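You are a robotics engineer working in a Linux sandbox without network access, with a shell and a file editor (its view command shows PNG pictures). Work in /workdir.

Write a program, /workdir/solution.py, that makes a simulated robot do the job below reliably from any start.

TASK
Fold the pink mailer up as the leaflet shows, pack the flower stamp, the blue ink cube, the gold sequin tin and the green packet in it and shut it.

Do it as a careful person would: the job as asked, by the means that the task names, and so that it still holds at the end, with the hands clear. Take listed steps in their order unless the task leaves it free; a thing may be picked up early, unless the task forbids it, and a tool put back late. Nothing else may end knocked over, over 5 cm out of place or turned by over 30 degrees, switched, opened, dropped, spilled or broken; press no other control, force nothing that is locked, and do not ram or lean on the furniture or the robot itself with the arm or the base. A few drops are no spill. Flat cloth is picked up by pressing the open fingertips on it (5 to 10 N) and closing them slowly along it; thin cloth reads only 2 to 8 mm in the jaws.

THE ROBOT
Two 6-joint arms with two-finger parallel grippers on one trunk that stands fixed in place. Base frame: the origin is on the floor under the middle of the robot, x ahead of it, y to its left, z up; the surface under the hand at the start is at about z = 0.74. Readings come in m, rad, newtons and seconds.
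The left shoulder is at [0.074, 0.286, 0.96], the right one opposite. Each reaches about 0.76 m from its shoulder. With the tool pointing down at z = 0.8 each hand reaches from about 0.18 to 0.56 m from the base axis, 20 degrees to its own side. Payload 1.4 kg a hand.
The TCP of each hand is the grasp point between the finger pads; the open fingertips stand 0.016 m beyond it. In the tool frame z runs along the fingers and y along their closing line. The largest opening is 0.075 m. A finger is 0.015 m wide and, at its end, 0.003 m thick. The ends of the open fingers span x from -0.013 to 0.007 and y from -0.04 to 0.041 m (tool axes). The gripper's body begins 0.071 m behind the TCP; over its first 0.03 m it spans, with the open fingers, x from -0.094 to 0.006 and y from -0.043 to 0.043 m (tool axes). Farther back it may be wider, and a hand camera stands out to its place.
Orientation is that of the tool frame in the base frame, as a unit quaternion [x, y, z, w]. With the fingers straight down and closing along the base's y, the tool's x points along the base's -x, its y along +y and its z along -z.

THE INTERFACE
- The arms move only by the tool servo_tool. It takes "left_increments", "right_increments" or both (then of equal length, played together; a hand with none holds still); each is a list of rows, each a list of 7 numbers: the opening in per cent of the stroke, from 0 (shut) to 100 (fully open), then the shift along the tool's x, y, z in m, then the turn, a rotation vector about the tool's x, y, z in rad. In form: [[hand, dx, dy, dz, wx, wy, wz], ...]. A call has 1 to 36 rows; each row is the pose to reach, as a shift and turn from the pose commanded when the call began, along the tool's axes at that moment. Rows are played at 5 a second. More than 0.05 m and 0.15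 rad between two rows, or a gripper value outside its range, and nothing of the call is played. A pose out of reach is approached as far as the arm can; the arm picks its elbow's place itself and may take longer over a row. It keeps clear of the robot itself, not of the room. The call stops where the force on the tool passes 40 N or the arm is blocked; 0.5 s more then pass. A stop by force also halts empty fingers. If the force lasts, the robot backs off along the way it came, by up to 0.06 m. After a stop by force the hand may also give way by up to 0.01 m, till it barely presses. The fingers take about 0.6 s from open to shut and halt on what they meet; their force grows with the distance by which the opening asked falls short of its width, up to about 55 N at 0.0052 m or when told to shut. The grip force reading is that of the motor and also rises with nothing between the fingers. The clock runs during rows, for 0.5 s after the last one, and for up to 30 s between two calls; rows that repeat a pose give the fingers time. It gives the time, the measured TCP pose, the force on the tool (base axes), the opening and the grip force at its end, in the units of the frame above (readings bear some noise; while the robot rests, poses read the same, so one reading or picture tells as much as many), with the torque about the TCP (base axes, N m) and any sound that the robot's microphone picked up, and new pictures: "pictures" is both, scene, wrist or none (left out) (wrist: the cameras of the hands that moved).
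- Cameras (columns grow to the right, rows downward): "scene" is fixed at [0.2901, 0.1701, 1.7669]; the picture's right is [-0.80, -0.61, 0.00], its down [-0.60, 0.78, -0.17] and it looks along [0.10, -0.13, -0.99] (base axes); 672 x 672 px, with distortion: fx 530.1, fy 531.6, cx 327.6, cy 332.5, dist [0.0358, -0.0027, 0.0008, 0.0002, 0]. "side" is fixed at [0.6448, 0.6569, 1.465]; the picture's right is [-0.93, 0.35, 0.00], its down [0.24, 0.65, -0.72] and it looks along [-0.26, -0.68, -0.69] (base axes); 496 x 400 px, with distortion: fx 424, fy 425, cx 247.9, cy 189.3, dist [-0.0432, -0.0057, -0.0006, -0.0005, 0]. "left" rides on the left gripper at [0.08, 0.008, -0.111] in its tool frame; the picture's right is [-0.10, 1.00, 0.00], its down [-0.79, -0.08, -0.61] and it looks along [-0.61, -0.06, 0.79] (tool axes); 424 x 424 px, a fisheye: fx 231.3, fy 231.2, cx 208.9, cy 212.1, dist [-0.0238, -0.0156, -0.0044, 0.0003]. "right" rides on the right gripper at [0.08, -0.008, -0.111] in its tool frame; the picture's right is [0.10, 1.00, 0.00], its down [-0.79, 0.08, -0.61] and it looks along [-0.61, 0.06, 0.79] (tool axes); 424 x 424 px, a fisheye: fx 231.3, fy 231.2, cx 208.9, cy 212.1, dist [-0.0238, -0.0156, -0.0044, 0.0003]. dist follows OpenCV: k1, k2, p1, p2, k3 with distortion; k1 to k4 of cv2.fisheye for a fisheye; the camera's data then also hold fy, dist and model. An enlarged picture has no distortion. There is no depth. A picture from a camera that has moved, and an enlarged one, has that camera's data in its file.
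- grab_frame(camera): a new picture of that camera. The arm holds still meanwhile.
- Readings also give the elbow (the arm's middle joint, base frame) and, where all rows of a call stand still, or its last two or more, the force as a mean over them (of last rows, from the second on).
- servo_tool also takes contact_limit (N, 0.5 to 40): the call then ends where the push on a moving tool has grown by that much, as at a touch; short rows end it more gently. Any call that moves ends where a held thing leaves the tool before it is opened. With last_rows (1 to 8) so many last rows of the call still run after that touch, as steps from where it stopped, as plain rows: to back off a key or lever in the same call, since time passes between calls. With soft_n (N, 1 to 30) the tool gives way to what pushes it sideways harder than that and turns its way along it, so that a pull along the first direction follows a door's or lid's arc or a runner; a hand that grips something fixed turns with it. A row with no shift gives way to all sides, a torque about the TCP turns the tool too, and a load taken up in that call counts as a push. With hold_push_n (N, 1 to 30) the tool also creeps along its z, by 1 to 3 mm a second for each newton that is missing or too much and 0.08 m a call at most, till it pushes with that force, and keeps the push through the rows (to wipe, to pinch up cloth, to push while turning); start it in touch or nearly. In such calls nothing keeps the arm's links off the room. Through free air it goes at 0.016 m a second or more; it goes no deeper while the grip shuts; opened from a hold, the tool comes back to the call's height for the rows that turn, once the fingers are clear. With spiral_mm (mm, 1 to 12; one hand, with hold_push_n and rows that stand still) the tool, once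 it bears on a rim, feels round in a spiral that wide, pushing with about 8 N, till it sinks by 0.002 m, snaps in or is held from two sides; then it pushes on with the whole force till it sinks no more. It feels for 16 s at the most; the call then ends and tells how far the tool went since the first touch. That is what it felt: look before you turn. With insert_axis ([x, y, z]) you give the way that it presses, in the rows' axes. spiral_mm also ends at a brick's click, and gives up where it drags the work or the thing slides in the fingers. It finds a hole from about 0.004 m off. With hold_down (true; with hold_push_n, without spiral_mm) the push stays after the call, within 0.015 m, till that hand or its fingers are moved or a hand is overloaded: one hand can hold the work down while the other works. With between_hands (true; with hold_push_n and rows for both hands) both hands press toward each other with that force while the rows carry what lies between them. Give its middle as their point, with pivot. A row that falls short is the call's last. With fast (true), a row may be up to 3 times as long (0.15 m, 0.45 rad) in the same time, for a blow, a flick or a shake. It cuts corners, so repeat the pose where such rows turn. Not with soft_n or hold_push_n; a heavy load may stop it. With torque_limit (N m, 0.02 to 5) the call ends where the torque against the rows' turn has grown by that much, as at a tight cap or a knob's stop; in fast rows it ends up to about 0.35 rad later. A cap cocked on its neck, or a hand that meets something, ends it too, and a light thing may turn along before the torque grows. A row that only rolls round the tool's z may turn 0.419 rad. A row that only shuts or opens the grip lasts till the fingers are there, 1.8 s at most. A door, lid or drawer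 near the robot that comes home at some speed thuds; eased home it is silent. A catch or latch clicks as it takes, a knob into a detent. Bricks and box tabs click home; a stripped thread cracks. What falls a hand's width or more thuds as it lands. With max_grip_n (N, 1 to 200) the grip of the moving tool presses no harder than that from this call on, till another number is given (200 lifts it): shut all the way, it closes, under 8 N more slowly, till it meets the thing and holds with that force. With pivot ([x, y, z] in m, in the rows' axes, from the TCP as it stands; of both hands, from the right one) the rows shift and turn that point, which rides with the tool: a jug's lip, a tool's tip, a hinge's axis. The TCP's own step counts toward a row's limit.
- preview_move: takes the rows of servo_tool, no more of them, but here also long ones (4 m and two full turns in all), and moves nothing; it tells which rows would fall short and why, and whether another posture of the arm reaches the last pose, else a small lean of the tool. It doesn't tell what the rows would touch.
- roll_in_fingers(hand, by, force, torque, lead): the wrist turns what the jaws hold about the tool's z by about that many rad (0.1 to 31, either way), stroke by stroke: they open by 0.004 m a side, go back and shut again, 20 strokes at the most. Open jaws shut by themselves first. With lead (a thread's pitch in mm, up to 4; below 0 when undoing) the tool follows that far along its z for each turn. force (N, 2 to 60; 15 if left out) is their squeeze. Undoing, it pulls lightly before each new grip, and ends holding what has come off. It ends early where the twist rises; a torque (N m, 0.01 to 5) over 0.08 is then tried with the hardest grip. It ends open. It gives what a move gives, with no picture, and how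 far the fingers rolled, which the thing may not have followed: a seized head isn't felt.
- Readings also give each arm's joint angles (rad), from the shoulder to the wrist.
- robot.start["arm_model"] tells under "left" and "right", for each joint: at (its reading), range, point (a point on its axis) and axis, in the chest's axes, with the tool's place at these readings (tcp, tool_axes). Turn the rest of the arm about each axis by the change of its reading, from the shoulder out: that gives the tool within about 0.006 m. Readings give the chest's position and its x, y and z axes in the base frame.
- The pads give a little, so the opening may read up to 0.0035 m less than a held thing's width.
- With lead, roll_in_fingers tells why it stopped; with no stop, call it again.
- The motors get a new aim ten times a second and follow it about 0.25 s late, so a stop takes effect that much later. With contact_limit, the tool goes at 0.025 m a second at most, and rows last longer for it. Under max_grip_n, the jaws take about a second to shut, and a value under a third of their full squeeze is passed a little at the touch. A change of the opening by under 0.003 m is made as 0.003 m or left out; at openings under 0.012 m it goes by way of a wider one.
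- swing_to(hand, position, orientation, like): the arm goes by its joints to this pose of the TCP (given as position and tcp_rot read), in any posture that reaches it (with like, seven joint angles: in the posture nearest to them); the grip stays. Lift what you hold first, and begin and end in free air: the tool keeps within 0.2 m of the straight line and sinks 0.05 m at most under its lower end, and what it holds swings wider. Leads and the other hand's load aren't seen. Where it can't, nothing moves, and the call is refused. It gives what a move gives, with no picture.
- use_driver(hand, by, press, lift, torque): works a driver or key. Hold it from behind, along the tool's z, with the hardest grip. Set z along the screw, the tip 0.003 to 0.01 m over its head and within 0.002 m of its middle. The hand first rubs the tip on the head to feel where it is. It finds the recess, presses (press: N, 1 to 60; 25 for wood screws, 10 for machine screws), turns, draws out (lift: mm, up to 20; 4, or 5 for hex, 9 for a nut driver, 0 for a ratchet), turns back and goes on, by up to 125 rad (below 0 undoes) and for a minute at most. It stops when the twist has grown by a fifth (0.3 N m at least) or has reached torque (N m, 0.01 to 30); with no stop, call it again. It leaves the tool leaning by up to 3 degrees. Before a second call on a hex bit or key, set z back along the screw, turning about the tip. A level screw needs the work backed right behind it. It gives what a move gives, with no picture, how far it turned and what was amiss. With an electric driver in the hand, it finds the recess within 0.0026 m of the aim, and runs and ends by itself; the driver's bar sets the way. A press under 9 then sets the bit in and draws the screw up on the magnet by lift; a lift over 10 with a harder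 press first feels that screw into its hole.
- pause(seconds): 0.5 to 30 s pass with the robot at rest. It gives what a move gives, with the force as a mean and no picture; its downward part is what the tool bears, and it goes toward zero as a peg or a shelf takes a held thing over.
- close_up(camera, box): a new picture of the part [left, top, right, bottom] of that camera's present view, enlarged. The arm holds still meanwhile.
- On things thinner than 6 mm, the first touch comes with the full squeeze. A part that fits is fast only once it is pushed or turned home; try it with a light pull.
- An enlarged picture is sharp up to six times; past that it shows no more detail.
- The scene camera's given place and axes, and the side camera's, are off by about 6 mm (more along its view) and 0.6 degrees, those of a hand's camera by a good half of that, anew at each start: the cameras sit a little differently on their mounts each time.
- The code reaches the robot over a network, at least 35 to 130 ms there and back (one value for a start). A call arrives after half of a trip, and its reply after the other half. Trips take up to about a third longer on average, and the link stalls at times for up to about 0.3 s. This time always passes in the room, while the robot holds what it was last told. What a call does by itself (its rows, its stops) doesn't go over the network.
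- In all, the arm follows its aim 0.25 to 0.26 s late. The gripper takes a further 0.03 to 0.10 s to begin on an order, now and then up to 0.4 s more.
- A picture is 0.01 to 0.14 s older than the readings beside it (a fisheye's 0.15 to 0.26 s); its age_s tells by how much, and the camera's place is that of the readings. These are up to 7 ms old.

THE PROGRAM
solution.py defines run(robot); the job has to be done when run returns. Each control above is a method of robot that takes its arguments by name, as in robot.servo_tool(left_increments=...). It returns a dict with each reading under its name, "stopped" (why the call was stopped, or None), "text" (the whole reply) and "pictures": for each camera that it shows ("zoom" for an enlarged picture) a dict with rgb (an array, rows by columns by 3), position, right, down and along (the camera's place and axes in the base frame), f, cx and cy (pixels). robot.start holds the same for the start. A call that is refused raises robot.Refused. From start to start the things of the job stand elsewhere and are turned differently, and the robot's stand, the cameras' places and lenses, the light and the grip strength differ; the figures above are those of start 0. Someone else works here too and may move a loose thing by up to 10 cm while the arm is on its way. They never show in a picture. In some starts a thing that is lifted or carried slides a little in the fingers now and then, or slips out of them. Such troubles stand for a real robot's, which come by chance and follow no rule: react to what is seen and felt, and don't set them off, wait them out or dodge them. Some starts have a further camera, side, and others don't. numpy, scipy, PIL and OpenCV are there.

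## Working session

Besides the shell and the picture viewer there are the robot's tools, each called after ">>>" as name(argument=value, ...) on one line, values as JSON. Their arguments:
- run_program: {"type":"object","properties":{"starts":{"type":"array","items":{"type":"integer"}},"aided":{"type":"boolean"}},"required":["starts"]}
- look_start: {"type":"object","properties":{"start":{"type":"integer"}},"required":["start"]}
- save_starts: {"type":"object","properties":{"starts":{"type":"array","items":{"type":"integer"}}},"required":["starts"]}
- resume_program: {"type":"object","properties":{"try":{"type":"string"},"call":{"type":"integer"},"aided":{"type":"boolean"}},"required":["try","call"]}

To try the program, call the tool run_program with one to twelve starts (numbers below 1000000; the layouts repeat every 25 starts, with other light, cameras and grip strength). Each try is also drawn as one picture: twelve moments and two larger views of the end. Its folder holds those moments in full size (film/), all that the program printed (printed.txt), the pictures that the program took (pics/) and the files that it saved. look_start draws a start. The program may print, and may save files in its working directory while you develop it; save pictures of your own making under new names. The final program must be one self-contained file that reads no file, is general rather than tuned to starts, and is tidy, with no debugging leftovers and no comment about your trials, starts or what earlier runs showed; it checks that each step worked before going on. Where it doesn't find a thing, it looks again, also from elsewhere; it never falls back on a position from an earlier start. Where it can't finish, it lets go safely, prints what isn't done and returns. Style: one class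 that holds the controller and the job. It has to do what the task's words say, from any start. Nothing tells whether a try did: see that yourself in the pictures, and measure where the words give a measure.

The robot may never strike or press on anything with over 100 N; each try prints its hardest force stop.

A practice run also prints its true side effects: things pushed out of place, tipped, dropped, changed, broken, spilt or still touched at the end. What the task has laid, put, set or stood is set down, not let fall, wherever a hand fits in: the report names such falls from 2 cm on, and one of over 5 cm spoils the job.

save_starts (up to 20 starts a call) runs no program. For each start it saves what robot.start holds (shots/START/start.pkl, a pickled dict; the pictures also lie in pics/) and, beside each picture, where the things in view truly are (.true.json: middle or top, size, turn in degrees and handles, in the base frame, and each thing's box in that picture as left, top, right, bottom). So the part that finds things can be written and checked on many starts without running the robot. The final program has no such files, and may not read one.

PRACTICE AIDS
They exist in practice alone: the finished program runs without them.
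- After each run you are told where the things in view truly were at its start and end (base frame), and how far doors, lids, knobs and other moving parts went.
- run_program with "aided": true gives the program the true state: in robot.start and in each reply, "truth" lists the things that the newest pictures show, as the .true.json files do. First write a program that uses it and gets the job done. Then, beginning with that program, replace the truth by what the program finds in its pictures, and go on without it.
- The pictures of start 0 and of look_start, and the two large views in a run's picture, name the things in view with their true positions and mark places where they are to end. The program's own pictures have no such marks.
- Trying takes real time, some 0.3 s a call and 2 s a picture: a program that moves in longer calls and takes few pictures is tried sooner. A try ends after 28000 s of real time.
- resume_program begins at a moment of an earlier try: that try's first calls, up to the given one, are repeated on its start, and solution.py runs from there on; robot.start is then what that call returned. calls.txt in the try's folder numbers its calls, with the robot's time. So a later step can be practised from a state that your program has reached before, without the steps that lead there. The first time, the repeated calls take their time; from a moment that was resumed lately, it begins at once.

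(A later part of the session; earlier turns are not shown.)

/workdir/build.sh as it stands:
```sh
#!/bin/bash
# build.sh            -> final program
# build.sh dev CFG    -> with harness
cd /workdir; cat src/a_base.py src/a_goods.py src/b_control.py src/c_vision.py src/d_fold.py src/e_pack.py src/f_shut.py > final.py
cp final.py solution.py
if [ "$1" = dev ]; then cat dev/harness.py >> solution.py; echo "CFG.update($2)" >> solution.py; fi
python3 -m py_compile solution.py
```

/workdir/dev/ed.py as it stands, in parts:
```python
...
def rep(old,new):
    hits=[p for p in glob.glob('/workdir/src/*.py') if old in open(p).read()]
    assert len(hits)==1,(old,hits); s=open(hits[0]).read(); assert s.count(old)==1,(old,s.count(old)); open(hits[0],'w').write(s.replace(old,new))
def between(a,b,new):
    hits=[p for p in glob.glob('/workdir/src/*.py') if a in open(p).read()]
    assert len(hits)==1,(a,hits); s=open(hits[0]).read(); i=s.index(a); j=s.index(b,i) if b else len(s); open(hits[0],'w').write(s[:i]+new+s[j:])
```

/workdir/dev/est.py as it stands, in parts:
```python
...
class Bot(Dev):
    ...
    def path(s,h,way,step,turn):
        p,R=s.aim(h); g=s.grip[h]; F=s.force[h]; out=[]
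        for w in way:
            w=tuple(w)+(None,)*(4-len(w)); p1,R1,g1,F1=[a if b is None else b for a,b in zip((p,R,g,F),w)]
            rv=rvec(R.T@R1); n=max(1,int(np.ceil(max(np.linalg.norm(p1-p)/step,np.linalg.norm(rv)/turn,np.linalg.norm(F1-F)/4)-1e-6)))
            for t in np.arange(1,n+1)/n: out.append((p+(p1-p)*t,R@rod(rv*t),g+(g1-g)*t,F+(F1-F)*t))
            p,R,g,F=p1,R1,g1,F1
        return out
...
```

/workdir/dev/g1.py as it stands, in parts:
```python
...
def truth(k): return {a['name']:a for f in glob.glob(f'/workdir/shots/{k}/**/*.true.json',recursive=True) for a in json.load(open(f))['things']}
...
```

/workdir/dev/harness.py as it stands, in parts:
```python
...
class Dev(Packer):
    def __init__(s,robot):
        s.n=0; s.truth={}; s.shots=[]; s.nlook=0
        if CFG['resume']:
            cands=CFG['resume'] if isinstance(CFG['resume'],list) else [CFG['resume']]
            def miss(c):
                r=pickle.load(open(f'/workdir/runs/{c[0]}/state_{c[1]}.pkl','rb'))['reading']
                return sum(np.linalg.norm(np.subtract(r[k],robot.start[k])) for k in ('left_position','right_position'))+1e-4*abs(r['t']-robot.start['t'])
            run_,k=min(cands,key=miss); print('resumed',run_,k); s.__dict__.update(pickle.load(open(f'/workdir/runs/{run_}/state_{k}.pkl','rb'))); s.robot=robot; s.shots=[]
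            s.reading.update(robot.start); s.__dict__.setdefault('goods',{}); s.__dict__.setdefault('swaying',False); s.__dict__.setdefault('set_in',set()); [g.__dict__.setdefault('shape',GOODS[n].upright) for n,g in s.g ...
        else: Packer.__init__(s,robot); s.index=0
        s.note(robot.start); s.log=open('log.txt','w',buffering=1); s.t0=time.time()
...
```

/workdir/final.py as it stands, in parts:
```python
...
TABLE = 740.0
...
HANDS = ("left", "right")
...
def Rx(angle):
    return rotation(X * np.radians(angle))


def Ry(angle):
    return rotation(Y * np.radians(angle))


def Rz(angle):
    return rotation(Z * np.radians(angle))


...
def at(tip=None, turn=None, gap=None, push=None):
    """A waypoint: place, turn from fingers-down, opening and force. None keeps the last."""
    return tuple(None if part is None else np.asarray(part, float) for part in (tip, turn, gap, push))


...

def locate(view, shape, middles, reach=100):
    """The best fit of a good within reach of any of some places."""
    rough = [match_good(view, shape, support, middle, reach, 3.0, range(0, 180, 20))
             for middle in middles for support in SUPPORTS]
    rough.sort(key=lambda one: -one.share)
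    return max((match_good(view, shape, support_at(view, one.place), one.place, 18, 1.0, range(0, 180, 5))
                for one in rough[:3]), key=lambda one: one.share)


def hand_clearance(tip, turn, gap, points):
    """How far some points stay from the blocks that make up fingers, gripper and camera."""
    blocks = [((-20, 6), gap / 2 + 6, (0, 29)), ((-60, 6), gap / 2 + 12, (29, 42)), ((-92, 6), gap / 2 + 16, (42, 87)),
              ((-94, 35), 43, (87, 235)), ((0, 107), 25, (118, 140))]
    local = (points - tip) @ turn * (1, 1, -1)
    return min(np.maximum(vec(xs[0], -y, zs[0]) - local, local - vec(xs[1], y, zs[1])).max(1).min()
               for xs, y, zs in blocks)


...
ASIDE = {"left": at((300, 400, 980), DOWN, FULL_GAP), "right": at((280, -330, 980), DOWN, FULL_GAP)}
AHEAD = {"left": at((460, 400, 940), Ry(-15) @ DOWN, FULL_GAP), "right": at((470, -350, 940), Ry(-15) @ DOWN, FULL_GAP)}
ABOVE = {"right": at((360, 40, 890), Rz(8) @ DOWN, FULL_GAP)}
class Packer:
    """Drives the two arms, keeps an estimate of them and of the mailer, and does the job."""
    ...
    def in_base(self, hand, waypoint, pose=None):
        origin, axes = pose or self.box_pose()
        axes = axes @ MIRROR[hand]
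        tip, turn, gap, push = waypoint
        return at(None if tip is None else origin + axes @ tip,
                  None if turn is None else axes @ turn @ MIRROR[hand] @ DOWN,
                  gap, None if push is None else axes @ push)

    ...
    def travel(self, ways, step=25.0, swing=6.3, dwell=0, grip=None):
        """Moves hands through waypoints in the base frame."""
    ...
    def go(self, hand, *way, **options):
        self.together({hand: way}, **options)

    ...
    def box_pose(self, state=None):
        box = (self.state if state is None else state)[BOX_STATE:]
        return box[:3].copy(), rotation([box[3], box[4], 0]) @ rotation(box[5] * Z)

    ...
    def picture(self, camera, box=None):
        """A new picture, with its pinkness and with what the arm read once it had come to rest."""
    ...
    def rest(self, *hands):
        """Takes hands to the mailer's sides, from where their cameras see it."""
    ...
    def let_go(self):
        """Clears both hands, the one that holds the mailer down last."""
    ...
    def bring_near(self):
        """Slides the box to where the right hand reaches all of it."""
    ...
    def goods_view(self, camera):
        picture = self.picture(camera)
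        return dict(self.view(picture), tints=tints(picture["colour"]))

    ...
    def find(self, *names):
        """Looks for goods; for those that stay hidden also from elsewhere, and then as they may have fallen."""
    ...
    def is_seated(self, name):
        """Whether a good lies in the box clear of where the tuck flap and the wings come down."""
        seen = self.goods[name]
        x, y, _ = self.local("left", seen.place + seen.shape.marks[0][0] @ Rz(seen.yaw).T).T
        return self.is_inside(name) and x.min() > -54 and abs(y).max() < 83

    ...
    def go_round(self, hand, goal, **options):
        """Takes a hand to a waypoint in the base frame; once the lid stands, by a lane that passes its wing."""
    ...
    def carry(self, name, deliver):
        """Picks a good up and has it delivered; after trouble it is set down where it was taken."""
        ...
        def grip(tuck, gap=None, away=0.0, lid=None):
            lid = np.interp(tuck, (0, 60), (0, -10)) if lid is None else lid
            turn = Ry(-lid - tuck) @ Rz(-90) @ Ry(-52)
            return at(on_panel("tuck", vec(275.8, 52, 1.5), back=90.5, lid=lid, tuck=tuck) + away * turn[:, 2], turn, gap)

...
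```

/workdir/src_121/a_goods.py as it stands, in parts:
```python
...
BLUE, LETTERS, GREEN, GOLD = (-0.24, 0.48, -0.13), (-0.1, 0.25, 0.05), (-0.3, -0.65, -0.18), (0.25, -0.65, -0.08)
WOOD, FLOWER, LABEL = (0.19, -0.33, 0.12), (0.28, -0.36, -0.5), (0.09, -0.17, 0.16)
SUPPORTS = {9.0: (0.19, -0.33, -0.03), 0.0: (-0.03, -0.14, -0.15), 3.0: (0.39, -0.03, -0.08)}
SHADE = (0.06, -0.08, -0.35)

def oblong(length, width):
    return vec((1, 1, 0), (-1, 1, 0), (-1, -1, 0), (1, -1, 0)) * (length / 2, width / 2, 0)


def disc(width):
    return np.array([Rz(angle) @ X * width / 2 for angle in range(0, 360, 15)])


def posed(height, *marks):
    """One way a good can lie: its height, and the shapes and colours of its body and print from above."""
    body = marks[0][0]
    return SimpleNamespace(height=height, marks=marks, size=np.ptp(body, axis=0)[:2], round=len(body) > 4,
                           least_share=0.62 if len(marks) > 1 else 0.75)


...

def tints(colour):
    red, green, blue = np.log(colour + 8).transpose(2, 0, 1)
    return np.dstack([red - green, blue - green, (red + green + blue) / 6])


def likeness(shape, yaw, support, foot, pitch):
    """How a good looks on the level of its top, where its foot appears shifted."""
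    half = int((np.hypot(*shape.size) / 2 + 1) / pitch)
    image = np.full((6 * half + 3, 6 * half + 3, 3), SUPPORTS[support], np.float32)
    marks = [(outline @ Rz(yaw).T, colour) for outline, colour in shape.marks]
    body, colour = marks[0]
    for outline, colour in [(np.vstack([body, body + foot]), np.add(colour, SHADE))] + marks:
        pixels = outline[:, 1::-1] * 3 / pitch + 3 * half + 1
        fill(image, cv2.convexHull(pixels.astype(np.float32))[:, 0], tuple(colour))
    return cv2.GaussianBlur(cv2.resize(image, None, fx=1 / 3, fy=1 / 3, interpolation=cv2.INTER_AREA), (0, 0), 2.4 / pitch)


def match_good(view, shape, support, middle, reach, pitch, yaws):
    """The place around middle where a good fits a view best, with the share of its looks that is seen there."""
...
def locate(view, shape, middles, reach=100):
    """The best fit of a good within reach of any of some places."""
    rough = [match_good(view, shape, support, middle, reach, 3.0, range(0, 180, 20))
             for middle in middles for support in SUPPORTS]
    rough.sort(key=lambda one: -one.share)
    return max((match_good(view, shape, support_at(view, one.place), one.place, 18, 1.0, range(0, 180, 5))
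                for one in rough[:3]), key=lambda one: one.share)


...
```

```bash
cd /workdir && cp -r src src_126 && python3 - <<'E'
exec(open('/workdir/dev/ed.py').read())
print(open('/workdir/dev/ed.py').read())
rep('''WOOD, FLOWER, LABEL = (0.19, -0.33, 0.12), (0.28, -0.36, -0.5), (0.09, -0.17, 0.16)
''','''WOOD, FLOWER, LABEL = (0.19, -0.33, 0.12), (0.28, -0.36, -0.5), (0.09, -0.17, 0.16)
RUBBER, BLACK = (0.55, -0.25, -0.22), (0.0, -0.1, -0.6)
''')
between('def posed(height','def tints(colour)','''def posed(height, blocks, *marks, least_share=0.62):
    """One way a good can lie: its height, and the shapes and colours of its blocks and print from above."""
    outline = np.vstack([shape for shape, _ in blocks])
    return SimpleNamespace(height=height, blocks=blocks, marks=list(marks), outline=outline, least_share=least_share,
                           size=np.ptp(outline, axis=0)[:2], round=len(blocks[0][0]) > 4)


def good(row, column, body, colour, sole, *marks, height=17.0):
    """A thing to pack: its slot in the box, its looks when upright, and when it has fallen on an edge or its face."""
    upright, (thick, under) = posed(height, [(body, colour)], *marks), sole
    fallen = [posed(height, [(body, colour)], (0.94 * body, under), least_share=0.72)]
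    for long, tall in set(itertools.permutations(upright.size)):
        fallen.append(posed(tall, [(oblong(long, height - thick) + Y * thick / 2, colour),
                                   (oblong(long, thick) - Y * (height - thick) / 2, under)], least_share=0.66))
    return SimpleNamespace(row=row, column=column, pitch=40 if row > 0 else 15, upright=upright, fallen=fallen)


GOODS = {
    "flower stamp": good(1, 1, oblong(50, 36), WOOD, (3, RUBBER), (disc(21), FLOWER), (disc(6), WOOD)),
    "blue ink cube": good(1, -1, oblong(36, 36), BLUE, (7, BLACK), (disc(22), LETTERS)),
    "gold sequin tin": good(-1, 1, disc(46), GOLD, (3, GOLD), (disc(35), LABEL)),
    "green packet": good(-1, -1, oblong(54, 36), GREEN, (3, GREEN), (oblong(46, 28), LABEL)),
}


''')
between('    marks = [(outline @ Rz(yaw).T, colour) for outline, colour in shape.marks]','        pixels = outline[:, 1::-1]','''    blocks, marks = ([(outline @ Rz(yaw).T, colour) for outline, colour in parts] for parts in (shape.blocks, shape.marks))
    blocks.sort(key=lambda block: block[0].mean(0) @ foot)
    sides = [(np.vstack([outline, outline + foot]), np.add(colour, SHADE)) for outline, colour in blocks]
    for outline, colour in sides + blocks + marks:
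''')
rep("seen.shape.marks[0][0] @ Rz(seen.yaw).T","seen.shape.outline @ Rz(seen.yaw).T")
rep('''    rough = [match_good(view, shape, support, middle, reach, 3.0, range(0, 180, 20))
''','''    period = 180 * len(shape.blocks)
    rough = [match_good(view, shape, support, middle, reach, 3.0, range(0, period, 20))
''')
rep("1.0, range(0, 180, 5))","1.0, range(0, period, 5))")
E
./build.sh; git diff --no-index --stat src_126 src | cat; sed -n 18,75p src/a_goods.py
```

```text
import glob
def rep(old,new):
    hits=[p for p in glob.glob('/workdir/src/*.py') if old in open(p).read()]
    assert len(hits)==1,(old,hits); s=open(hits[0]).read(); assert s.count(old)==1,(old,s.count(old)); open(hits[0],'w').write(s.replace(old,new))
def between(a,b,new):
    hits=[p for p in glob.glob('/workdir/src/*.py') if a in open(p).read()]
    assert len(hits)==1,(a,hits); s=open(hits[0]).read(); i=s.index(a); j=s.index(b,i) if b else len(s); open(hits[0],'w').write(s[:i]+new+s[j:])

    return np.array([Rz(angle) @ X * width / 2 for angle in range(0, 360, 15)])


def posed(height, blocks, *marks, least_share=0.62):
    """One way a good can lie: its height, and the shapes and colours of its blocks and print from above."""
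    outline = np.vstack([shape for shape, _ in blocks])
    return SimpleNamespace(height=height, blocks=blocks, marks=list(marks), outline=outline, least_share=least_share,
                           size=np.ptp(outline, axis=0)[:2], round=len(blocks[0][0]) > 4)


def good(row, column, body, colour, sole, *marks, height=17.0):
    """A thing to pack: its slot in the box, its looks when upright, and when it has fallen on an edge or its face."""
    upright, (thick, under) = posed(height, [(body, colour)], *marks), sole
    fallen = [posed(height, [(body, colour)], (0.94 * body, under), least_share=0.72)]
    for long, tall in set(itertools.permutations(upright.size)):
        fallen.append(posed(tall, [(oblong(long, height - thick) + Y * thick / 2, colour),
                                   (oblong(long, thick) - Y * (height - thick) / 2, under)], least_share=0.66))
    return SimpleNamespace(row=row, column=column, pitch=40 if row > 0 else 15, upright=upright, fallen=fallen)


GOODS = {
    "flower stamp": good(1, 1, oblong(50, 36), WOOD, (3, RUBBER), (disc(21), FLOWER), (disc(6), WOOD)),
    "blue ink cube": good(1, -1, oblong(36, 36), BLUE, (7, BLACK), (disc(22), LETTERS)),
    "gold sequin tin": good(-1, 1, disc(46), GOLD, (3, GOLD), (disc(35), LABEL)),
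    "green packet": good(-1, -1, oblong(54, 36), GREEN, (3, GREEN), (oblong(46, 28), LABEL)),
}


def tints(colour):
    red, green, blue = np.log(colour + 8).transpose(2, 0, 1)
    return np.dstack([red - green, blue - green, (red + green + blue) / 6])


def likeness(shape, yaw, support, foot, pitch):
    """How a good looks on the level of its top, where its foot appears shifted."""
    half = int((np.hypot(*shape.size) / 2 + 1) / pitch)
    image = np.full((6 * half + 3, 6 * half + 3, 3), SUPPORTS[support], np.float32)
    blocks, marks = ([(outline @ Rz(yaw).T, colour) for outline, colour in parts] for parts in (shape.blocks, shape.marks))
    blocks.sort(key=lambda block: block[0].mean(0) @ foot)
    sides = [(np.vstack([outline, outline + foot]), np.add(colour, SHADE)) for outline, colour in blocks]
    for outline, colour in sides + blocks + marks:
        pixels = outline[:, 1::-1] * 3 / pitch + 3 * half + 1
        fill(image, cv2.convexHull(pixels.astype(np.float32))[:, 0], tuple(colour))
    return cv2.GaussianBlur(cv2.resize(image, None, fx=1 / 3, fy=1 / 3, interpolation=cv2.INTER_AREA), (0, 0), 2.4 / pitch)


def match_good(view, shape, support, middle, reach, pitch, yaws):
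    """The place around middle where a good fits a view best, with the share of its looks that is seen there."""
    xs, ys = (middle[i] + np.arange(-reach - 36, reach + 37, pitch) for i in range(2))
    above = cv2.GaussianBlur(from_above(view, view["tints"], xs, ys, TABLE + support + shape.height), (0, 0), 1.2 / pitch)
    foot = (view["place"] - middle) * (1, 1, 0) * shape.height / (view["place"][2] - TABLE - support)
    models = [likeness(shape, yaw, support, foot, pitch) for yaw in yaws]
    half = len(models[0]) // 2
    mean, square = (cv2.blur(image, models[0].shape[:2])[half:-half, half:-half] for image in (above, above ** 2))
    off_colour = ((mean - models[0].mean((0, 1)))[..., :2] ** 2).sum(2)
    spread = np.sqrt((square - mean ** 2).sum(2) + 0.3 * off_colour + 0.003)
    scores = np.array([cv2.matchTemplate(above, model, cv2.TM_CCOEFF) / np.sqrt(model.var((0, 1)).sum())
                       for model in models]) / spread / (2 * half + 1) ** 2bash: git: command not found
```

```bash
cd /workdir && cat exp.sh dev/exp40.py; grep "^==" runs/121_start3005/log.txt runs/118_start2012/log.txt runs/118_start2014/log.txt | grep -E "== (10|11) "; cat > dev/exp41.py <<'E'

class Exp(Dev):
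    def dump_views(s,tag):
        out=[]
        for poses in ({}, ASIDE, AHEAD, ABOVE):
            s.rest(*HANDS)
            if poses: s.travel({hand: [pose] for hand, pose in poses.items()}, step=45, swing=8, dwell=1)
            for camera in ("scene","right","left"):
                v=s.goods_view(camera); out.append({k:x for k,x in v.items() if k not in('colour','light','pink','tints')})
        pickle.dump(dict(views=out,truth={n:s.truth.get(n) for n in GOODS},box=s.box_pose()),open(f'views_{tag}.pkl','wb'))
        s.rest(*HANDS)
    def run(s):
        rng=np.random.default_rng(CFG['seed']); s.robot_goods=0
        s.bring_near()
        for name in CFG.get('names',GOODS):
            for k in range(3):
                try:
                    s.find(name)
                    def drop(name,grip):
                        h=grip.hand
                        s.go_round(h, s.in_base(h, at((-25, 220, 110), Ry(-grip.pitch))))
                        x,y=rng.uniform(-70,-20),rng.uniform(135,230)
                        s.go(h,at((x,y,rng.uniform(80,100)),Rx(-rng.uniform(45,65))@Ry(-grip.pitch)),dwell=1)
                        s.travel({h:[at(gap=75)]},dwell=4,grip=200)
                        s.go(h,at((x,y+70,150)))
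                        s.rest(h)
                    old=GOODS[name].pitch; s.carry(name,drop)
                    s.picture('scene'); s.picture('right'); t=s.truth.get(name); s.say('dropped',name,t,loud=True)
                    if t['tilt']>10: break
                except RuntimeError as e:
                    s.say('trouble',e,loud=True); Packer.let_go(s)
        s.dump_views('a')
def run(robot): Exp(robot).run()
E
./exp.sh dev/exp41.py "resume=('118_start2012',10),seed=1"
```

```text
#!/bin/bash
# exp.sh FILE CFG
cd /workdir; ./build.sh dev "$2"; cat $1 >> solution.py; python3 -m py_compile solution.py
class Dev(Dev):
    def call(s,name,**kw):
        r=super().call(name,**kw)
        if name=='servo_tool' and 'out of reach' in r['text']:
            print('TEXT',r['text'][:700])
            print('PREVIEW',s.robot.preview_move(**{k:v for k,v in kw.items() if 'increments' in k})['text'][:900])
            print({k:v for k,v in r.items() if 'elbow' in k or 'position' in k})
        return r
runs/121_start3005/log.txt:== 10 packing the flower stamp @290 t=480.8 real=1066
runs/121_start3005/log.txt:== 11 packing the blue ink cube @328 t=538.3 real=1151
runs/118_start2012/log.txt:== 10 packing the flower stamp @290 t=470.4 real=934
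runs/118_start2012/log.txt:== 11 packing the blue ink cube @322 t=513.8 real=1003
runs/118_start2014/log.txt:== 10 packing the flower stamp @289 t=474.3 real=956
runs/118_start2014/log.txt:== 11 packing the blue ink cube @321 t=519.8 real=1027
```

>>> resume_program(try="118_start2012", call=290, aided=true)

```text
start 2012: the program crashed; ended at 476 s after 8 calls; force stops 0; side effects: none; picture: runs/127_start2012/film.png
truly, at the start (base frame, m): pink mailer middle [0.445, 0.045, 0.741], turned -89.0 degrees; flower stamp middle [0.395, -0.292, 0.757], turned -95.0 degrees; pink mailer inside top [0.449, 0.045, 0.743], turned -89.0 degrees; blue ink cube middle [0.467, -0.305, 0.757], turned -109.0 degrees; gold sequin tin middle [0.54, -0.319, 0.757], turned -101.0 degrees; green packet middle [0.611, -0.332, 0.757], turned -97.0 degrees; pink mailer right inner wall middle [0.45, -0.154, 0.741], turned to 0.0 degrees (shut 90.0, open 0.0); pink mailer right front ear middle [0.357, -0.08, 0.741], turned to -0.0 degrees (shut 90.0, open 0.0); pink mailer front wall middle [0.353, 0.043, 0.741], turned to 0.0 degrees (shut 90.0, open 0.0); pink mailer right wall top middle [0.449, -0.12, 0.741], turned to 0.0 degrees (shut 90.0, open 0.0); swap goods board middle [0.503, -0.312, 0.744], turned -101.0 degrees; pink mailer right outer wall middle [0.449, -0.085, 0.741], turned to 0.0 degrees (shut 90.0, open 0.0); pink mailer left front ear middle [0.351, 0.165, 0.741], turned to -0.0 degrees (shut 90.0, open 0.0); pink mailer left outer wall middle [0.442, 0.175, 0.741], turned to 0.0 degrees (shut 90.0, open 0.0); pink mailer right back ear middle [0.54, -0.075, 0.741], turned to 0.0 degrees (shut 90.0, open 0.0); pink mailer left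 wall top middle [0.441, 0.21, 0.741], turned to 0.0 degrees (shut 90.0, open 0.0)
truly, at the end (base frame, m): pink mailer middle [0.406, 0.068, 0.741], turned -82.0 degrees; flower stamp middle [0.395, -0.292, 0.757], turned -95.0 degrees; pink mailer inside top [0.41, 0.069, 0.743], turned -82.0 degrees; blue ink cube middle [0.467, -0.305, 0.757], turned -109.0 degrees; gold sequin tin middle [0.54, -0.319, 0.757], turned -101.0 degrees; green packet middle [0.611, -0.332, 0.757], turned -97.0 degrees; pink mailer left lid wing middle [0.468, 0.189, 0.863], turned to 0.7 degrees (shut 90.0, open 0.0); pink mailer left wall top middle [0.393, 0.162, 0.804], turned to 91.0 degrees (shut 90.0, open 0.0); pink mailer right wall top middle [0.42, -0.026, 0.805], turned to 89.8 degrees (shut 90.0, open 0.0); pink mailer right lid wing middle [0.5, -0.03, 0.863], turned to 0.2 degrees (shut 90.0, open 0.0); pink mailer left outer wall middle [0.392, 0.166, 0.773], turned to 89.6 degrees (shut 90.0, open 0.0); pink mailer right outer wall middle [0.42, -0.029, 0.773], turned to 89.6 degrees (shut 90.0, open 0.0); pink mailer right front ear middle [0.386, -0.031, 0.772], turned to 89.5 degrees (shut 90.0, open 0.0); pink mailer left inner wall middle [0.393, 0.159, 0.773], turned to 88.4 degrees (shut 90.0, open 0.0); pink mailer right inner wall middle [0.419, -0.022, 0.774], turned to 89.6 degrees (shut 90.0, open 0.0); pink mailer left front ear middle [0.359, 0.158, 0.772], turned to 89.5 degrees (shut 90.0, open 0.0)
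truly, parts that move: pink mailer right inner wall turns from 90 (shut) to 0 (open) degrees: 0 at the start, 0 to 105.6 on the way, 89.6 at the end; pink mailer right front ear turns from 90 (shut) to 0 (open) degrees: -0 at the start, -60.4 to 154.5 on the way, 89.5 at the end; pink mailer front wall turns from 90 (shut) to 0 (open) degrees: 0 at the start, 0 to 155.5 on the way, 90.2 at the end; pink mailer right wall top turns from 90 (shut) to 0 (open) degrees: 0 at the start, -0.3 to 98.3 on the way, 89.8 at the end; pink mailer right outer wall turns from 90 (shut) to 0 (open) degrees: 0 at the start, -13.1 to 90.4 on the way, 89.6 at the end; pink mailer left front ear turns from 90 (shut) to 0 (open) degrees: -0 at the start, -60.4 to 156.3 on the way, 89.5 at the end; pink mailer left outer wall turns from 90 (shut) to 0 (open) degrees: 0 at the start, -0.1 to 90.4 on the way, 89.6 at the end; pink mailer right back ear turns from 90 (shut) to 0 (open) degrees: 0 at the start, -72 to 145.9 on the way, 89.5 at the end
resumed 118_start2012 10
  look18 #295 share=0.89 box=[404.4  66.2   8. ] d=[-1.6 -1.8 -0. ] tilt=0.0 lid=-15
Traceback (most recent call last):
  File "solution.py", line 1979, in run
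    def run(robot): Exp(robot).run()
                    ~~~~~~~~~~~~~~^^
  File "solution.py", line 1964, in run
    s.find(name)
    ~~~~~~^^^^^^
  File "solution.py", line 1489, in find
    names = [name for name in names if not (self.see_again(name, views[-1])
                                            ~~~~~~~~~~~~~~^^^^^^^^^^^^^^^^^
  File "solution.py", line 1478, in see_again
    return name in self.goods and self.see(name, view, [self.goods[name].shape], [self.goods[name].place])
                                  ~~~~~~~~^^^^^^^^^^^^^^^^^^^^^^^^^^^^^^^^^^^^^^^^^^^^^^^^^^^^^^^^^^^^^^^^
  File "solution.py", line 1922, in see
    t0=time.time(); r=Packer.see(s,name,view,shapes,middles); t=s.truth.get(name)
                      ~~~~~~~~~~^^^^^^^^^^^^^^^^^^^^^^^^^^^^
  File "solution.py", line 1470, in see
    found = max((locate(view, shape, middles) for shape in shapes), key=lambda one: one.share)
  File "solution.py", line 1470, in <genexpr>
    found = max((locate(view, shape, middles) for shape in shapes), key=lambda one: one.share)
                 ~~~~~~^^^^^^^^^^^^^^^^^^^^^^
  File "solution.py", line 467, in locate
    period = 180 * len(shape.blocks)
                       ^^^^^^^^^^^^
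AttributeError: 'types.SimpleNamespace' object has no attribute 'blocks'
```

```bash
cd /workdir && sed -i "s/\[g.__dict__.setdefault('shape',GOODS\[n\].upright) for n,g in s.goods.items()\]/[setattr(g,'shape',GOODS[n].upright) for n,g in s.goods.items() if not hasattr(getattr(g,'shape',None),'blocks')]/" dev/harness.py && grep -c "hasattr" dev/harness.py && ./exp.sh dev/exp41.py "resume=('118_start2012',10),seed=1"
```

```text
1
```

>>> resume_program(try="118_start2012", call=290, aided=true)

```text
start 2012: the program ran to its end; ended at 774 s after 195 calls; force stops 0; side effects: swap stamp was dropped, not set down; swap ink was dropped, not set down; swap tin was dropped, not set down; swap scraps was dropped, not set down; flower stamp was let fall 8 cm into its place; blue ink cube was let fall 9 cm into its place; picture: runs/128_start2012/film.png
truly, at the start (base frame, m): pink mailer middle [0.445, 0.045, 0.741], turned -89.0 degrees; flower stamp middle [0.395, -0.292, 0.757], turned -95.0 degrees; pink mailer inside top [0.449, 0.045, 0.743], turned -89.0 degrees; blue ink cube middle [0.467, -0.305, 0.757], turned -109.0 degrees; gold sequin tin middle [0.54, -0.319, 0.757], turned -101.0 degrees; green packet middle [0.611, -0.332, 0.757], turned -97.0 degrees; pink mailer right inner wall middle [0.45, -0.154, 0.741], turned to 0.0 degrees (shut 90.0, open 0.0); pink mailer right front ear middle [0.357, -0.08, 0.741], turned to -0.0 degrees (shut 90.0, open 0.0); pink mailer front wall middle [0.353, 0.043, 0.741], turned to 0.0 degrees (shut 90.0, open 0.0); pink mailer right wall top middle [0.449, -0.12, 0.741], turned to 0.0 degrees (shut 90.0, open 0.0); swap goods board middle [0.503, -0.312, 0.744], turned -101.0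 degrees; pink mailer right outer wall middle [0.449, -0.085, 0.741], turned to 0.0 degrees (shut 90.0, open 0.0); pink mailer left front ear middle [0.351, 0.165, 0.741], turned to -0.0 degrees (shut 90.0, open 0.0); pink mailer left outer wall middle [0.442, 0.175, 0.741], turned to 0.0 degrees (shut 90.0, open 0.0); pink mailer right back ear middle [0.54, -0.075, 0.741], turned to 0.0 degrees (shut 90.0, open 0.0); pink mailer left wall top middle [0.441, 0.21, 0.741], turned to 0.0 degrees (shut 90.0, open 0.0)
truly, at the end (base frame, m): pink mailer middle [0.406, 0.068, 0.741], turned -82.0 degrees; flower stamp middle [0.316, -0.108, 0.758], turned -72.0 degrees; pink mailer inside top [0.41, 0.069, 0.743], turned -82.0 degrees; blue ink cube middle [0.333, -0.072, 0.748], turned -74.0 degrees; gold sequin tin middle [0.385, -0.138, 0.748], turned -178.0 degrees; green packet middle [0.426, -0.137, 0.756], turned -106.0 degrees; pink mailer left lid wing middle [0.468, 0.189, 0.863], turned to 0.7 degrees (shut 90.0, open 0.0); pink mailer right wall top middle [0.42, -0.026, 0.805], turned to 89.8 degrees (shut 90.0, open 0.0); pink mailer right lid wing middle [0.5, -0.03, 0.863], turned to 0.2 degrees (shut 90.0, open 0.0); pink mailer left wall top middle [0.393, 0.163, 0.804], turned to 91.0 degrees (shut 90.0, open 0.0); pink mailer right outer wall middle [0.42, -0.029, 0.773], turned to 89.6 degrees (shut 90.0, open 0.0); pink mailer left outer wall middle [0.392, 0.166, 0.773], turned to 89.6 degrees (shut 90.0, open 0.0); pink mailer right inner wall middle [0.419, -0.022, 0.774], turned to 89.6 degrees (shut 90.0, open 0.0); pink mailer left inner wall middle [0.393, 0.159, 0.773], turned to 88.4 degrees (shut 90.0, open 0.0); pink mailer lid middle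 [0.484, 0.08, 0.862], turned to -15.2 degrees (shut 90.0, open 0.0); pink mailer front wall middle [0.345, 0.06, 0.773], turned to 90.2 degrees (shut 90.0, open 0.0)
truly, parts that move: pink mailer right inner wall turns from 90 (shut) to 0 (open) degrees: 0 at the start, 0 to 89.6 on the way, 89.6 at the end; pink mailer right front ear turns from 90 (shut) to 0 (open) degrees: -0 at the start, -0 to -0 on the way, -0 at the end; pink mailer front wall turns from 90 (shut) to 0 (open) degrees: 0 at the start, 0 to 90.2 on the way, 90.2 at the end; pink mailer right wall top turns from 90 (shut) to 0 (open) degrees: 0 at the start, 0 to 89.8 on the way, 89.8 at the end; pink mailer right outer wall turns from 90 (shut) to 0 (open) degrees: 0 at the start, 0 to 89.6 on the way, 89.6 at the end; pink mailer left front ear turns from 90 (shut) to 0 (open) degrees: -0 at the start, -0 to -0 on the way, -0 at the end; pink mailer left outer wall turns from 90 (shut) to 0 (open) degrees: 0 at the start, 0 to 89.6 on the way, 89.6 at the end; pink mailer right back ear turns from 90 (shut) to 0 (open) degrees: 0 at the start, 0 to 89.5 on the way, 89.5 at the end
resumed 118_start2012 10
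  look18 #295 share=0.87 box=[404.5  66.2   7.9] d=[-1.5 -1.8 -0.1] tilt=0.0 lid=-15/-15
dropped flower stamp {'name': 'flower stamp', 'centre': [0.371, -0.15, 0.748], 'size': [0.05, 0.036, 0.017], 'yaw': -65.0, 'tilt': 0, 'foot_top_z': [0.74, 0.757], 'n': 313}
dropped flower stamp {'name': 'flower stamp', 'centre': [0.322, -0.106, 0.758], 'size': [0.05, 0.036, 0.017], 'yaw': -86.0, 'tilt': 90, 'foot_top_z': [0.74, 0.776], 'n': 331}
dropped blue ink cube {'name': 'blue ink cube', 'centre': [0.337, -0.076, 0.748], 'size': [0.036, 0.036, 0.017], 'yaw': -79.0, 'tilt': 180, 'foot_top_z': [0.74, 0.757], 'n': 355}
dropped gold sequin tin {'name': 'gold sequin tin', 'centre': [0.388, -0.166, 0.748], 'size': [0.046, 0.046, 0.017], 'yaw': -90.0, 'tilt': 0, 'foot_top_z': [0.74, 0.757], 'n': 379}
dropped gold sequin tin {'name': 'gold sequin tin', 'centre': [0.415, -0.133, 0.748], 'size': [0.046, 0.046, 0.017], 'yaw': 134.0, 'tilt': 180, 'foot_top_z': [0.74, 0.757], 'n': 398}
dropped green packet {'name': 'green packet', 'centre': [0.612, -0.332, 0.757], 'size': [0.054, 0.036, 0.016], 'yaw': -97.0, 'tilt': 0, 'foot_top_z': [0.749, 0.765], 'n': 437}
dropped green packet {'name': 'green packet', 'centre': [0.426, -0.137, 0.756], 'size': [0.054, 0.036, 0.016], 'yaw': -106.0, 'tilt': 31, 'foot_top_z': [0.74, 0.772], 'n': 461}
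```

```bash
cd /workdir && cat > dev/fallen.py <<'E'
import sys,pickle,time,numpy as np,cv2
sys.path.insert(0,'dev'); from relook import F
def load(p):
    d=pickle.load(open(p,'rb'))
    for v in d['views']: v['tints']=F.tints(cv2.GaussianBlur(v['rgb'].astype(np.float32),(0,0),0.7))
    return d
def one(a):
    name,k=a; v=D['views'][k]
    sight=np.inf if v['camera']=='scene' else 330
    mids=[m for m in F.WHOLE_TABLE if np.linalg.norm((m-v['place'])[:2])<sight]
    t=D['truth'][name]; out=[]
    for sh in [F.GOODS[name].upright]+F.GOODS[name].fallen:
        f=F.locate(v,sh,mids); e=np.linalg.norm(f.place[:2]-1000*np.array(t['centre'][:2]))
        out.append(f'{"*" if e<14 else " "}{f.share:.2f}/{min(e,999):3.0f} y{f.yaw:3.0f} s{f.place[2]-740:.0f}')
    return f'{k:2d} {v["camera"]:5s} '+' | '.join(out)
if __name__=='__main__':
    from multiprocessing import Pool
    D=load(sys.argv[1]); cv2.setNumThreads(1)
    ims=[cv2.resize(v['rgb'][...,::-1],(500,500)) for v in D['views'] if v['camera']!='left']
    cv2.imwrite('v/a.png',np.vstack([np.hstack(ims[0::2]),np.hstack(ims[1::2])]))
    for name in (sys.argv[2:] or F.GOODS):
        t=D['truth'][name]; print(name,t['centre'],t['yaw'],t['tilt'],[f'h{s.height:.0f}' for s in F.GOODS[name].fallen])
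        with Pool(8) as p: print('\n'.join(p.map(one,[(name,k) for k in range(len(D['views'])) if D['views'][k]['camera']!='left'])))
E
nproc; time python3 dev/fallen.py runs/128_start2012/views_a.pkl
```

```text
2
flower stamp [0.316, -0.108, 0.758] -72.0 90 ['h17', 'h36', 'h50']
 0 scene  0.46/385 y100 s0 |  0.49/220 y 95 s0 | *0.84/  1 y105 s0 | *0.82/  0 y105 s0
 1 right  0.46/ 25 y110 s0 |  0.47/ 16 y125 s0 | *0.80/  4 y110 s0 |  0.85/ 18 y115 s0
 3 scene *0.42/ 12 y110 s0 |  0.49/219 y100 s0 | *0.83/  1 y105 s0 | *0.81/  0 y105 s0
 4 right *0.44/ 10 y100 s0 | *0.50/  7 y 85 s0 | *0.77/  9 y100 s0 |  0.79/ 16 y105 s0
 6 scene  0.43/201 y 85 s0 | *0.51/  6 y 95 s0 | *0.83/  1 y105 s0 | *0.82/  0 y105 s0
 7 right  0.45/171 y 80 s0 |  0.33/182 y 75 s0 |  0.48/161 y345 s0 |  0.43/190 y255 s0
 9 scene  0.44/221 y170 s0 |  0.57/270 y 95 s0 |  0.49/139 y205 s0 | *0.76/ 14 y105 s0
10 right  0.50/ 17 y105 s0 |  0.40/273 y  5 s3 |  0.74/291 y  5 s0 |  0.72/279 y  5 s0
blue ink cube [0.333, -0.072, 0.748] -74.0 180 ['h17', 'h36']
 0 scene  0.29/ 37 y 15 s0 |  0.56/239 y  5 s0 |  0.66/313 y155 s0
 1 right *0.37/  6 y 20 s0 | *0.51/  7 y 20 s0 |  0.66/271 y330 s0
 3 scene  0.29/ 36 y 20 s0 | *0.52/  2 y 20 s0 |  0.46/259 y195 s0
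 4 right  0.27/208 y  0 s9 |  0.47/436 y 85 s0 |  0.66/449 y180 s0
 6 scene  0.29/ 37 y 20 s0 | *0.51/  2 y 20 s0 |  0.65/538 y170 s0
 7 right  0.16/515 y 30 s0 |  0.43/127 y 45 s0 |  0.69/134 y345 s0
 9 scene  0.25/ 77 y 75 s0 |  0.61/ 69 y 50 s0 |  0.60/494 y265 s0
10 right  0.35/ 35 y 15 s0 | *0.52/  5 y 15 s0 |  0.45/356 y345 s0
gold sequin tin [0.385, -0.138, 0.748] -178.0 0 ['h17', 'h46']
 0 scene *0.57/  3 y  0 s0 |  0.49/186 y  0 s0 |  0.71/ 77 y105 s0
 1 right *0.65/  3 y  0 s0 |  0.46/ 98 y 10 s0 |  0.64/ 66 y290 s0
 3 scene *0.60/  2 y  0 s0 |  0.49/186 y  0 s0 |  0.70/ 77 y285 s0
 4 right *0.56/  9 y 10 s0 |  0.51/ 78 y 10 s0 |  0.69/199 y 90 s0
 6 scene *0.60/  2 y  0 s0 |  0.49/186 y  0 s0 |  0.71/ 77 y110 s0
 7 right *0.51/  4 y  0 s0 |  0.40/123 y  5 s0 |  0.27/301 y350 s9
 9 scene  0.38/181 y  0 s0 |  0.50/186 y  0 s0 |  0.57/ 84 y105 s0
10 right *0.55/  5 y  0 s0 |  0.51/ 70 y  0 s0 |  0.72/ 79 y110 s0
green packet [0.426, -0.137, 0.756] -106.0 31 ['h17', 'h36', 'h54']
 0 scene *0.63/  5 y 75 s0 | *0.45/  4 y 75 s0 |  0.59/ 16 y 85 s0 |  0.60/ 19 y 90 s0
 1 right *0.64/  0 y 70 s0 |  0.37/ 15 y165 s0 |  0.32/276 y 95 s0 |  0.50/ 43 y 30 s0
 3 scene *0.64/  5 y 75 s0 | *0.44/  4 y 75 s0 |  0.59/ 17 y 85 s0 |  0.61/332 y 80 s3
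 4 right *0.71/  4 y 75 s0 | *0.52/  6 y 70 s0 |  0.62/ 22 y250 s0 |  0.66/ 32 y230 s0
 6 scene *0.64/  5 y 75 s0 | *0.44/  4 y 75 s0 |  0.59/ 17 y 85 s0 |  0.60/332 y 80 s3
 7 right *0.69/  4 y 75 s0 | *0.43/  4 y 75 s0 |  0.61/ 17 y260 s0 |  0.64/ 36 y 75 s0
 9 scene  0.32/ 88 y140 s0 |  0.25/337 y 75 s0 |  0.49/220 y 10 s3 |  0.60/332 y 80 s3
10 right *0.66/ 14 y 80 s0 | *0.56/  9 y 90 s0 | *0.63/ 12 y275 s0 |  0.59/ 24 y 95 s0
real	1m12.476s
user	2m22.127s
sys	0m0.375s
```

View /workdir/v/a.png

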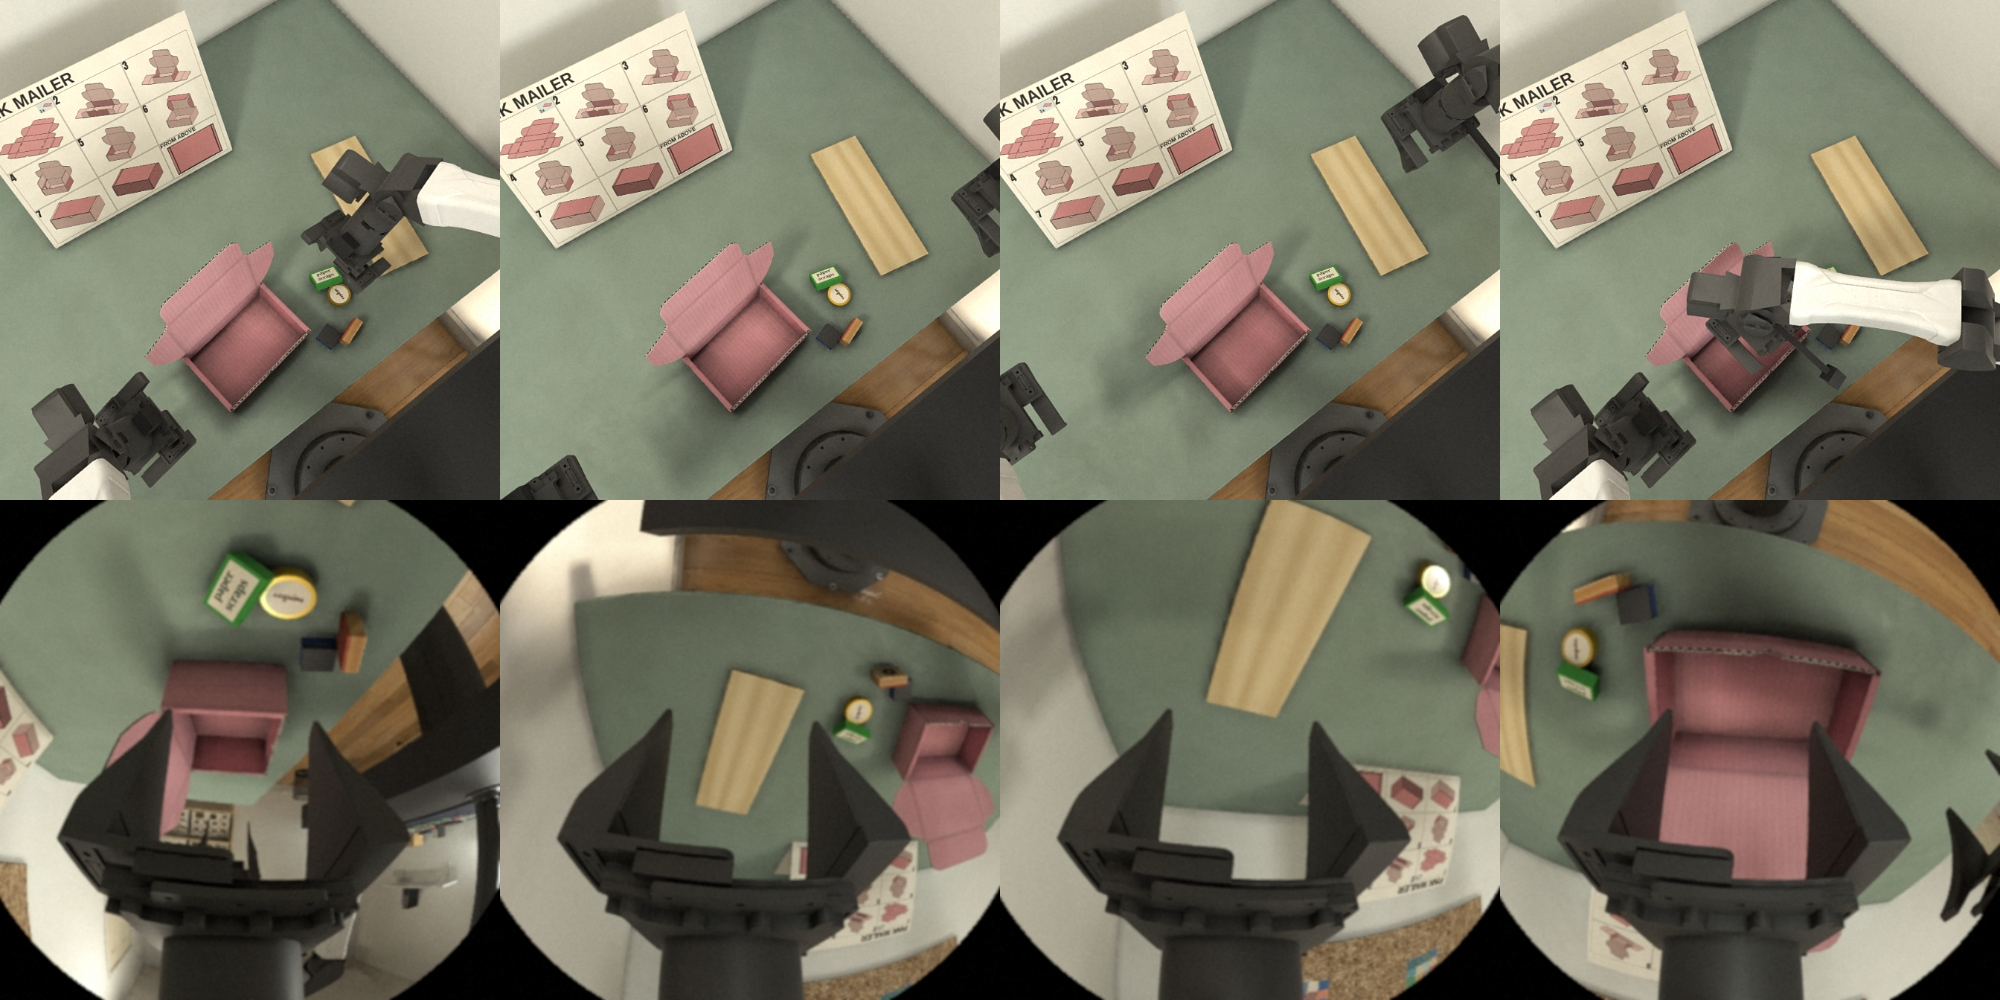

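```bash
cd /workdir && python3 - <<'E'
exec(open('/workdir/dev/ed.py').read())
between('def posed(height','GOODS = {','''def posed(height, blocks, *marks, least_share=0.52, reach=12):
    """One way a good can lie: its height, and the shapes and colours of its blocks and print from above."""
    outline = np.vstack([shape for shape, _ in blocks])
    return SimpleNamespace(height=height, blocks=blocks, marks=marks, least_share=least_share, reach=reach,
                           outline=outline, size=np.ptp(outline, axis=0)[:2], round=len(blocks[0][0]) > 4)


def good(row, column, body, colour, sole, *marks, height=17.0):
    """A thing to pack: its slot in the box, its looks when upright, and when it has fallen on its face or an edge."""
    upright, (thick, under) = posed(height, [(body, colour)], *marks, least_share=0.62, reach=100), sole
    on_edge = [posed(tall, [(oblong(long, height - thick) + Y * thick / 2, colour),
                            (oblong(long, thick) - Y * (height - thick) / 2, under)])
               for long, tall in set(itertools.permutations(upright.size))]
    return SimpleNamespace(row=row, column=column, pitch=40 if row > 0 else 15, upright=upright,
                           shapes=[upright, posed(height, [(body, colour)], (body, under)), *on_edge])


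''')
rep('''def locate(view, shape, middles, reach=100):''','''def in_sight(view, places):
    sight = np.inf if view["camera"] == "scene" else 330
    return [place for place in places if np.linalg.norm((place - view["place"])[:2]) < sight]


def locate(view, shape, middles, reach=100):''')
rep('''def hand_clearance(''','''def borne_out(found, views):
    """How well a good's pose fits the three viewpoints that show it best."""
    shares = {}
    for view in views:
        share = match_good(view, found.shape, found.place[2] - TABLE, found.place, 8, 2.0, [found.yaw]).share
        viewpoint = tuple(view["place"] // 20)
        shares[viewpoint] = max(share, shares.get(viewpoint, 0.0))
    return sum(sorted(shares.values())[-3:]) / 3


def hand_clearance(''')
E
./build.sh
cat > dev/fallen.py <<'E'
import sys,pickle,time,numpy as np,cv2
sys.path.insert(0,'dev'); from relook import F
def load(p):
    d=pickle.load(open(p,'rb'))
    for v in d['views']: v['tints']=F.tints(cv2.GaussianBlur(v['rgb'].astype(np.float32),(0,0),0.7))
    return d
def one(name):
    t=D['truth'][name]; V=D['views']; c=[]; t0=time.time()
    for k,v in enumerate(V):
        for j,sh in enumerate(F.GOODS[name].shapes):
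            if F.in_sight(v,F.WHOLE_TABLE):
                f=F.locate(v,sh,F.in_sight(v,F.WHOLE_TABLE)); e=np.linalg.norm(f.place[:2]-1000*np.array(t['centre'][:2]))
                c.append((F.borne_out(f,V),f'{k}{v["camera"][0]} j{j} h{sh.height:.0f} {f.share:.2f} e{e:.0f} y{f.yaw} {f.place}',e))
    c.sort(reverse=True)
    return '\n'.join([f'{name} {t["centre"]} {t["yaw"]} {t["tilt"]} {time.time()-t0:.0f}s']+[f'   {a:.2f} {b}' for a,b,e in c[:3]+[x for x in c if x[2]>25][:2]])
if __name__=='__main__':
    from multiprocessing import Pool
    D=load(sys.argv[1]); cv2.setNumThreads(1)
    ims=[cv2.resize(v['rgb'][...,::-1],(500,500)) for v in D['views'] if v['camera']!='left']
    cv2.imwrite('v/a.png',np.vstack([np.hstack(ims[0::2]),np.hstack(ims[1::2])]))
    with Pool(2) as p: print('\n'.join(p.map(one,sys.argv[2:] or list(F.GOODS))))
E
time python3 dev/fallen.py runs/128_start2012/views_a.pkl
```

```text
flower stamp [0.316, -0.108, 0.758] -72.0 90 55s
   0.85 6s j2 h36 0.83 e1 y105 [ 316. -109.  740.]
   0.85 3s j2 h36 0.83 e1 y105 [ 316. -109.  740.]
   0.85 0s j2 h36 0.84 e1 y105 [ 316. -109.  740.]
   0.71 10r j3 h50 0.72 e279 y5 [359. 168. 740.]
   0.59 10r j2 h36 0.74 e291 y5 [370. 178. 740.]
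blue ink cube [0.333, -0.072, 0.748] -74.0 180 36s
   0.59 10r j1 h17 0.55 e6 y15 [330. -77. 740.]
   0.59 6s j1 h17 0.54 e4 y20 [331. -75. 740.]
   0.59 3s j1 h17 0.54 e4 y20 [331. -75. 740.]
   0.57 6s j2 h36 0.65 e538 y170 [ 462. -594.  740.]
   0.45 1r j2 h36 0.66 e271 y330 [ 547. -239.  740.]
gold sequin tin [0.385, -0.138, 0.748] -178.0 0 37s
   0.76 9s j2 h46 0.57 e84 y105 [312. -97. 740.]
   0.75 3s j2 h46 0.70 e77 y285 [ 315. -106.  740.]
   0.75 0s j2 h46 0.71 e77 y105 [ 315. -107.  740.]
   0.76 9s j2 h46 0.57 e84 y105 [312. -97. 740.]
   0.75 3s j2 h46 0.70 e77 y285 [ 315. -106.  740.]
green packet [0.426, -0.137, 0.756] -106.0 31 56s
   0.68 10r j0 h17 0.66 e14 y80 [ 434. -148.  740.]
   0.68 6s j0 h17 0.64 e5 y75 [ 428. -142.  740.]
   0.68 3s j0 h17 0.64 e5 y75 [ 428. -142.  740.]
   0.58 7r j3 h54 0.64 e36 y75 [ 407. -167.  740.]
   0.56 4r j3 h54 0.66 e32 y230 [ 395. -143.  740.]
real	1m51.563s
user	3m1.797s
sys	0m0.157s
```

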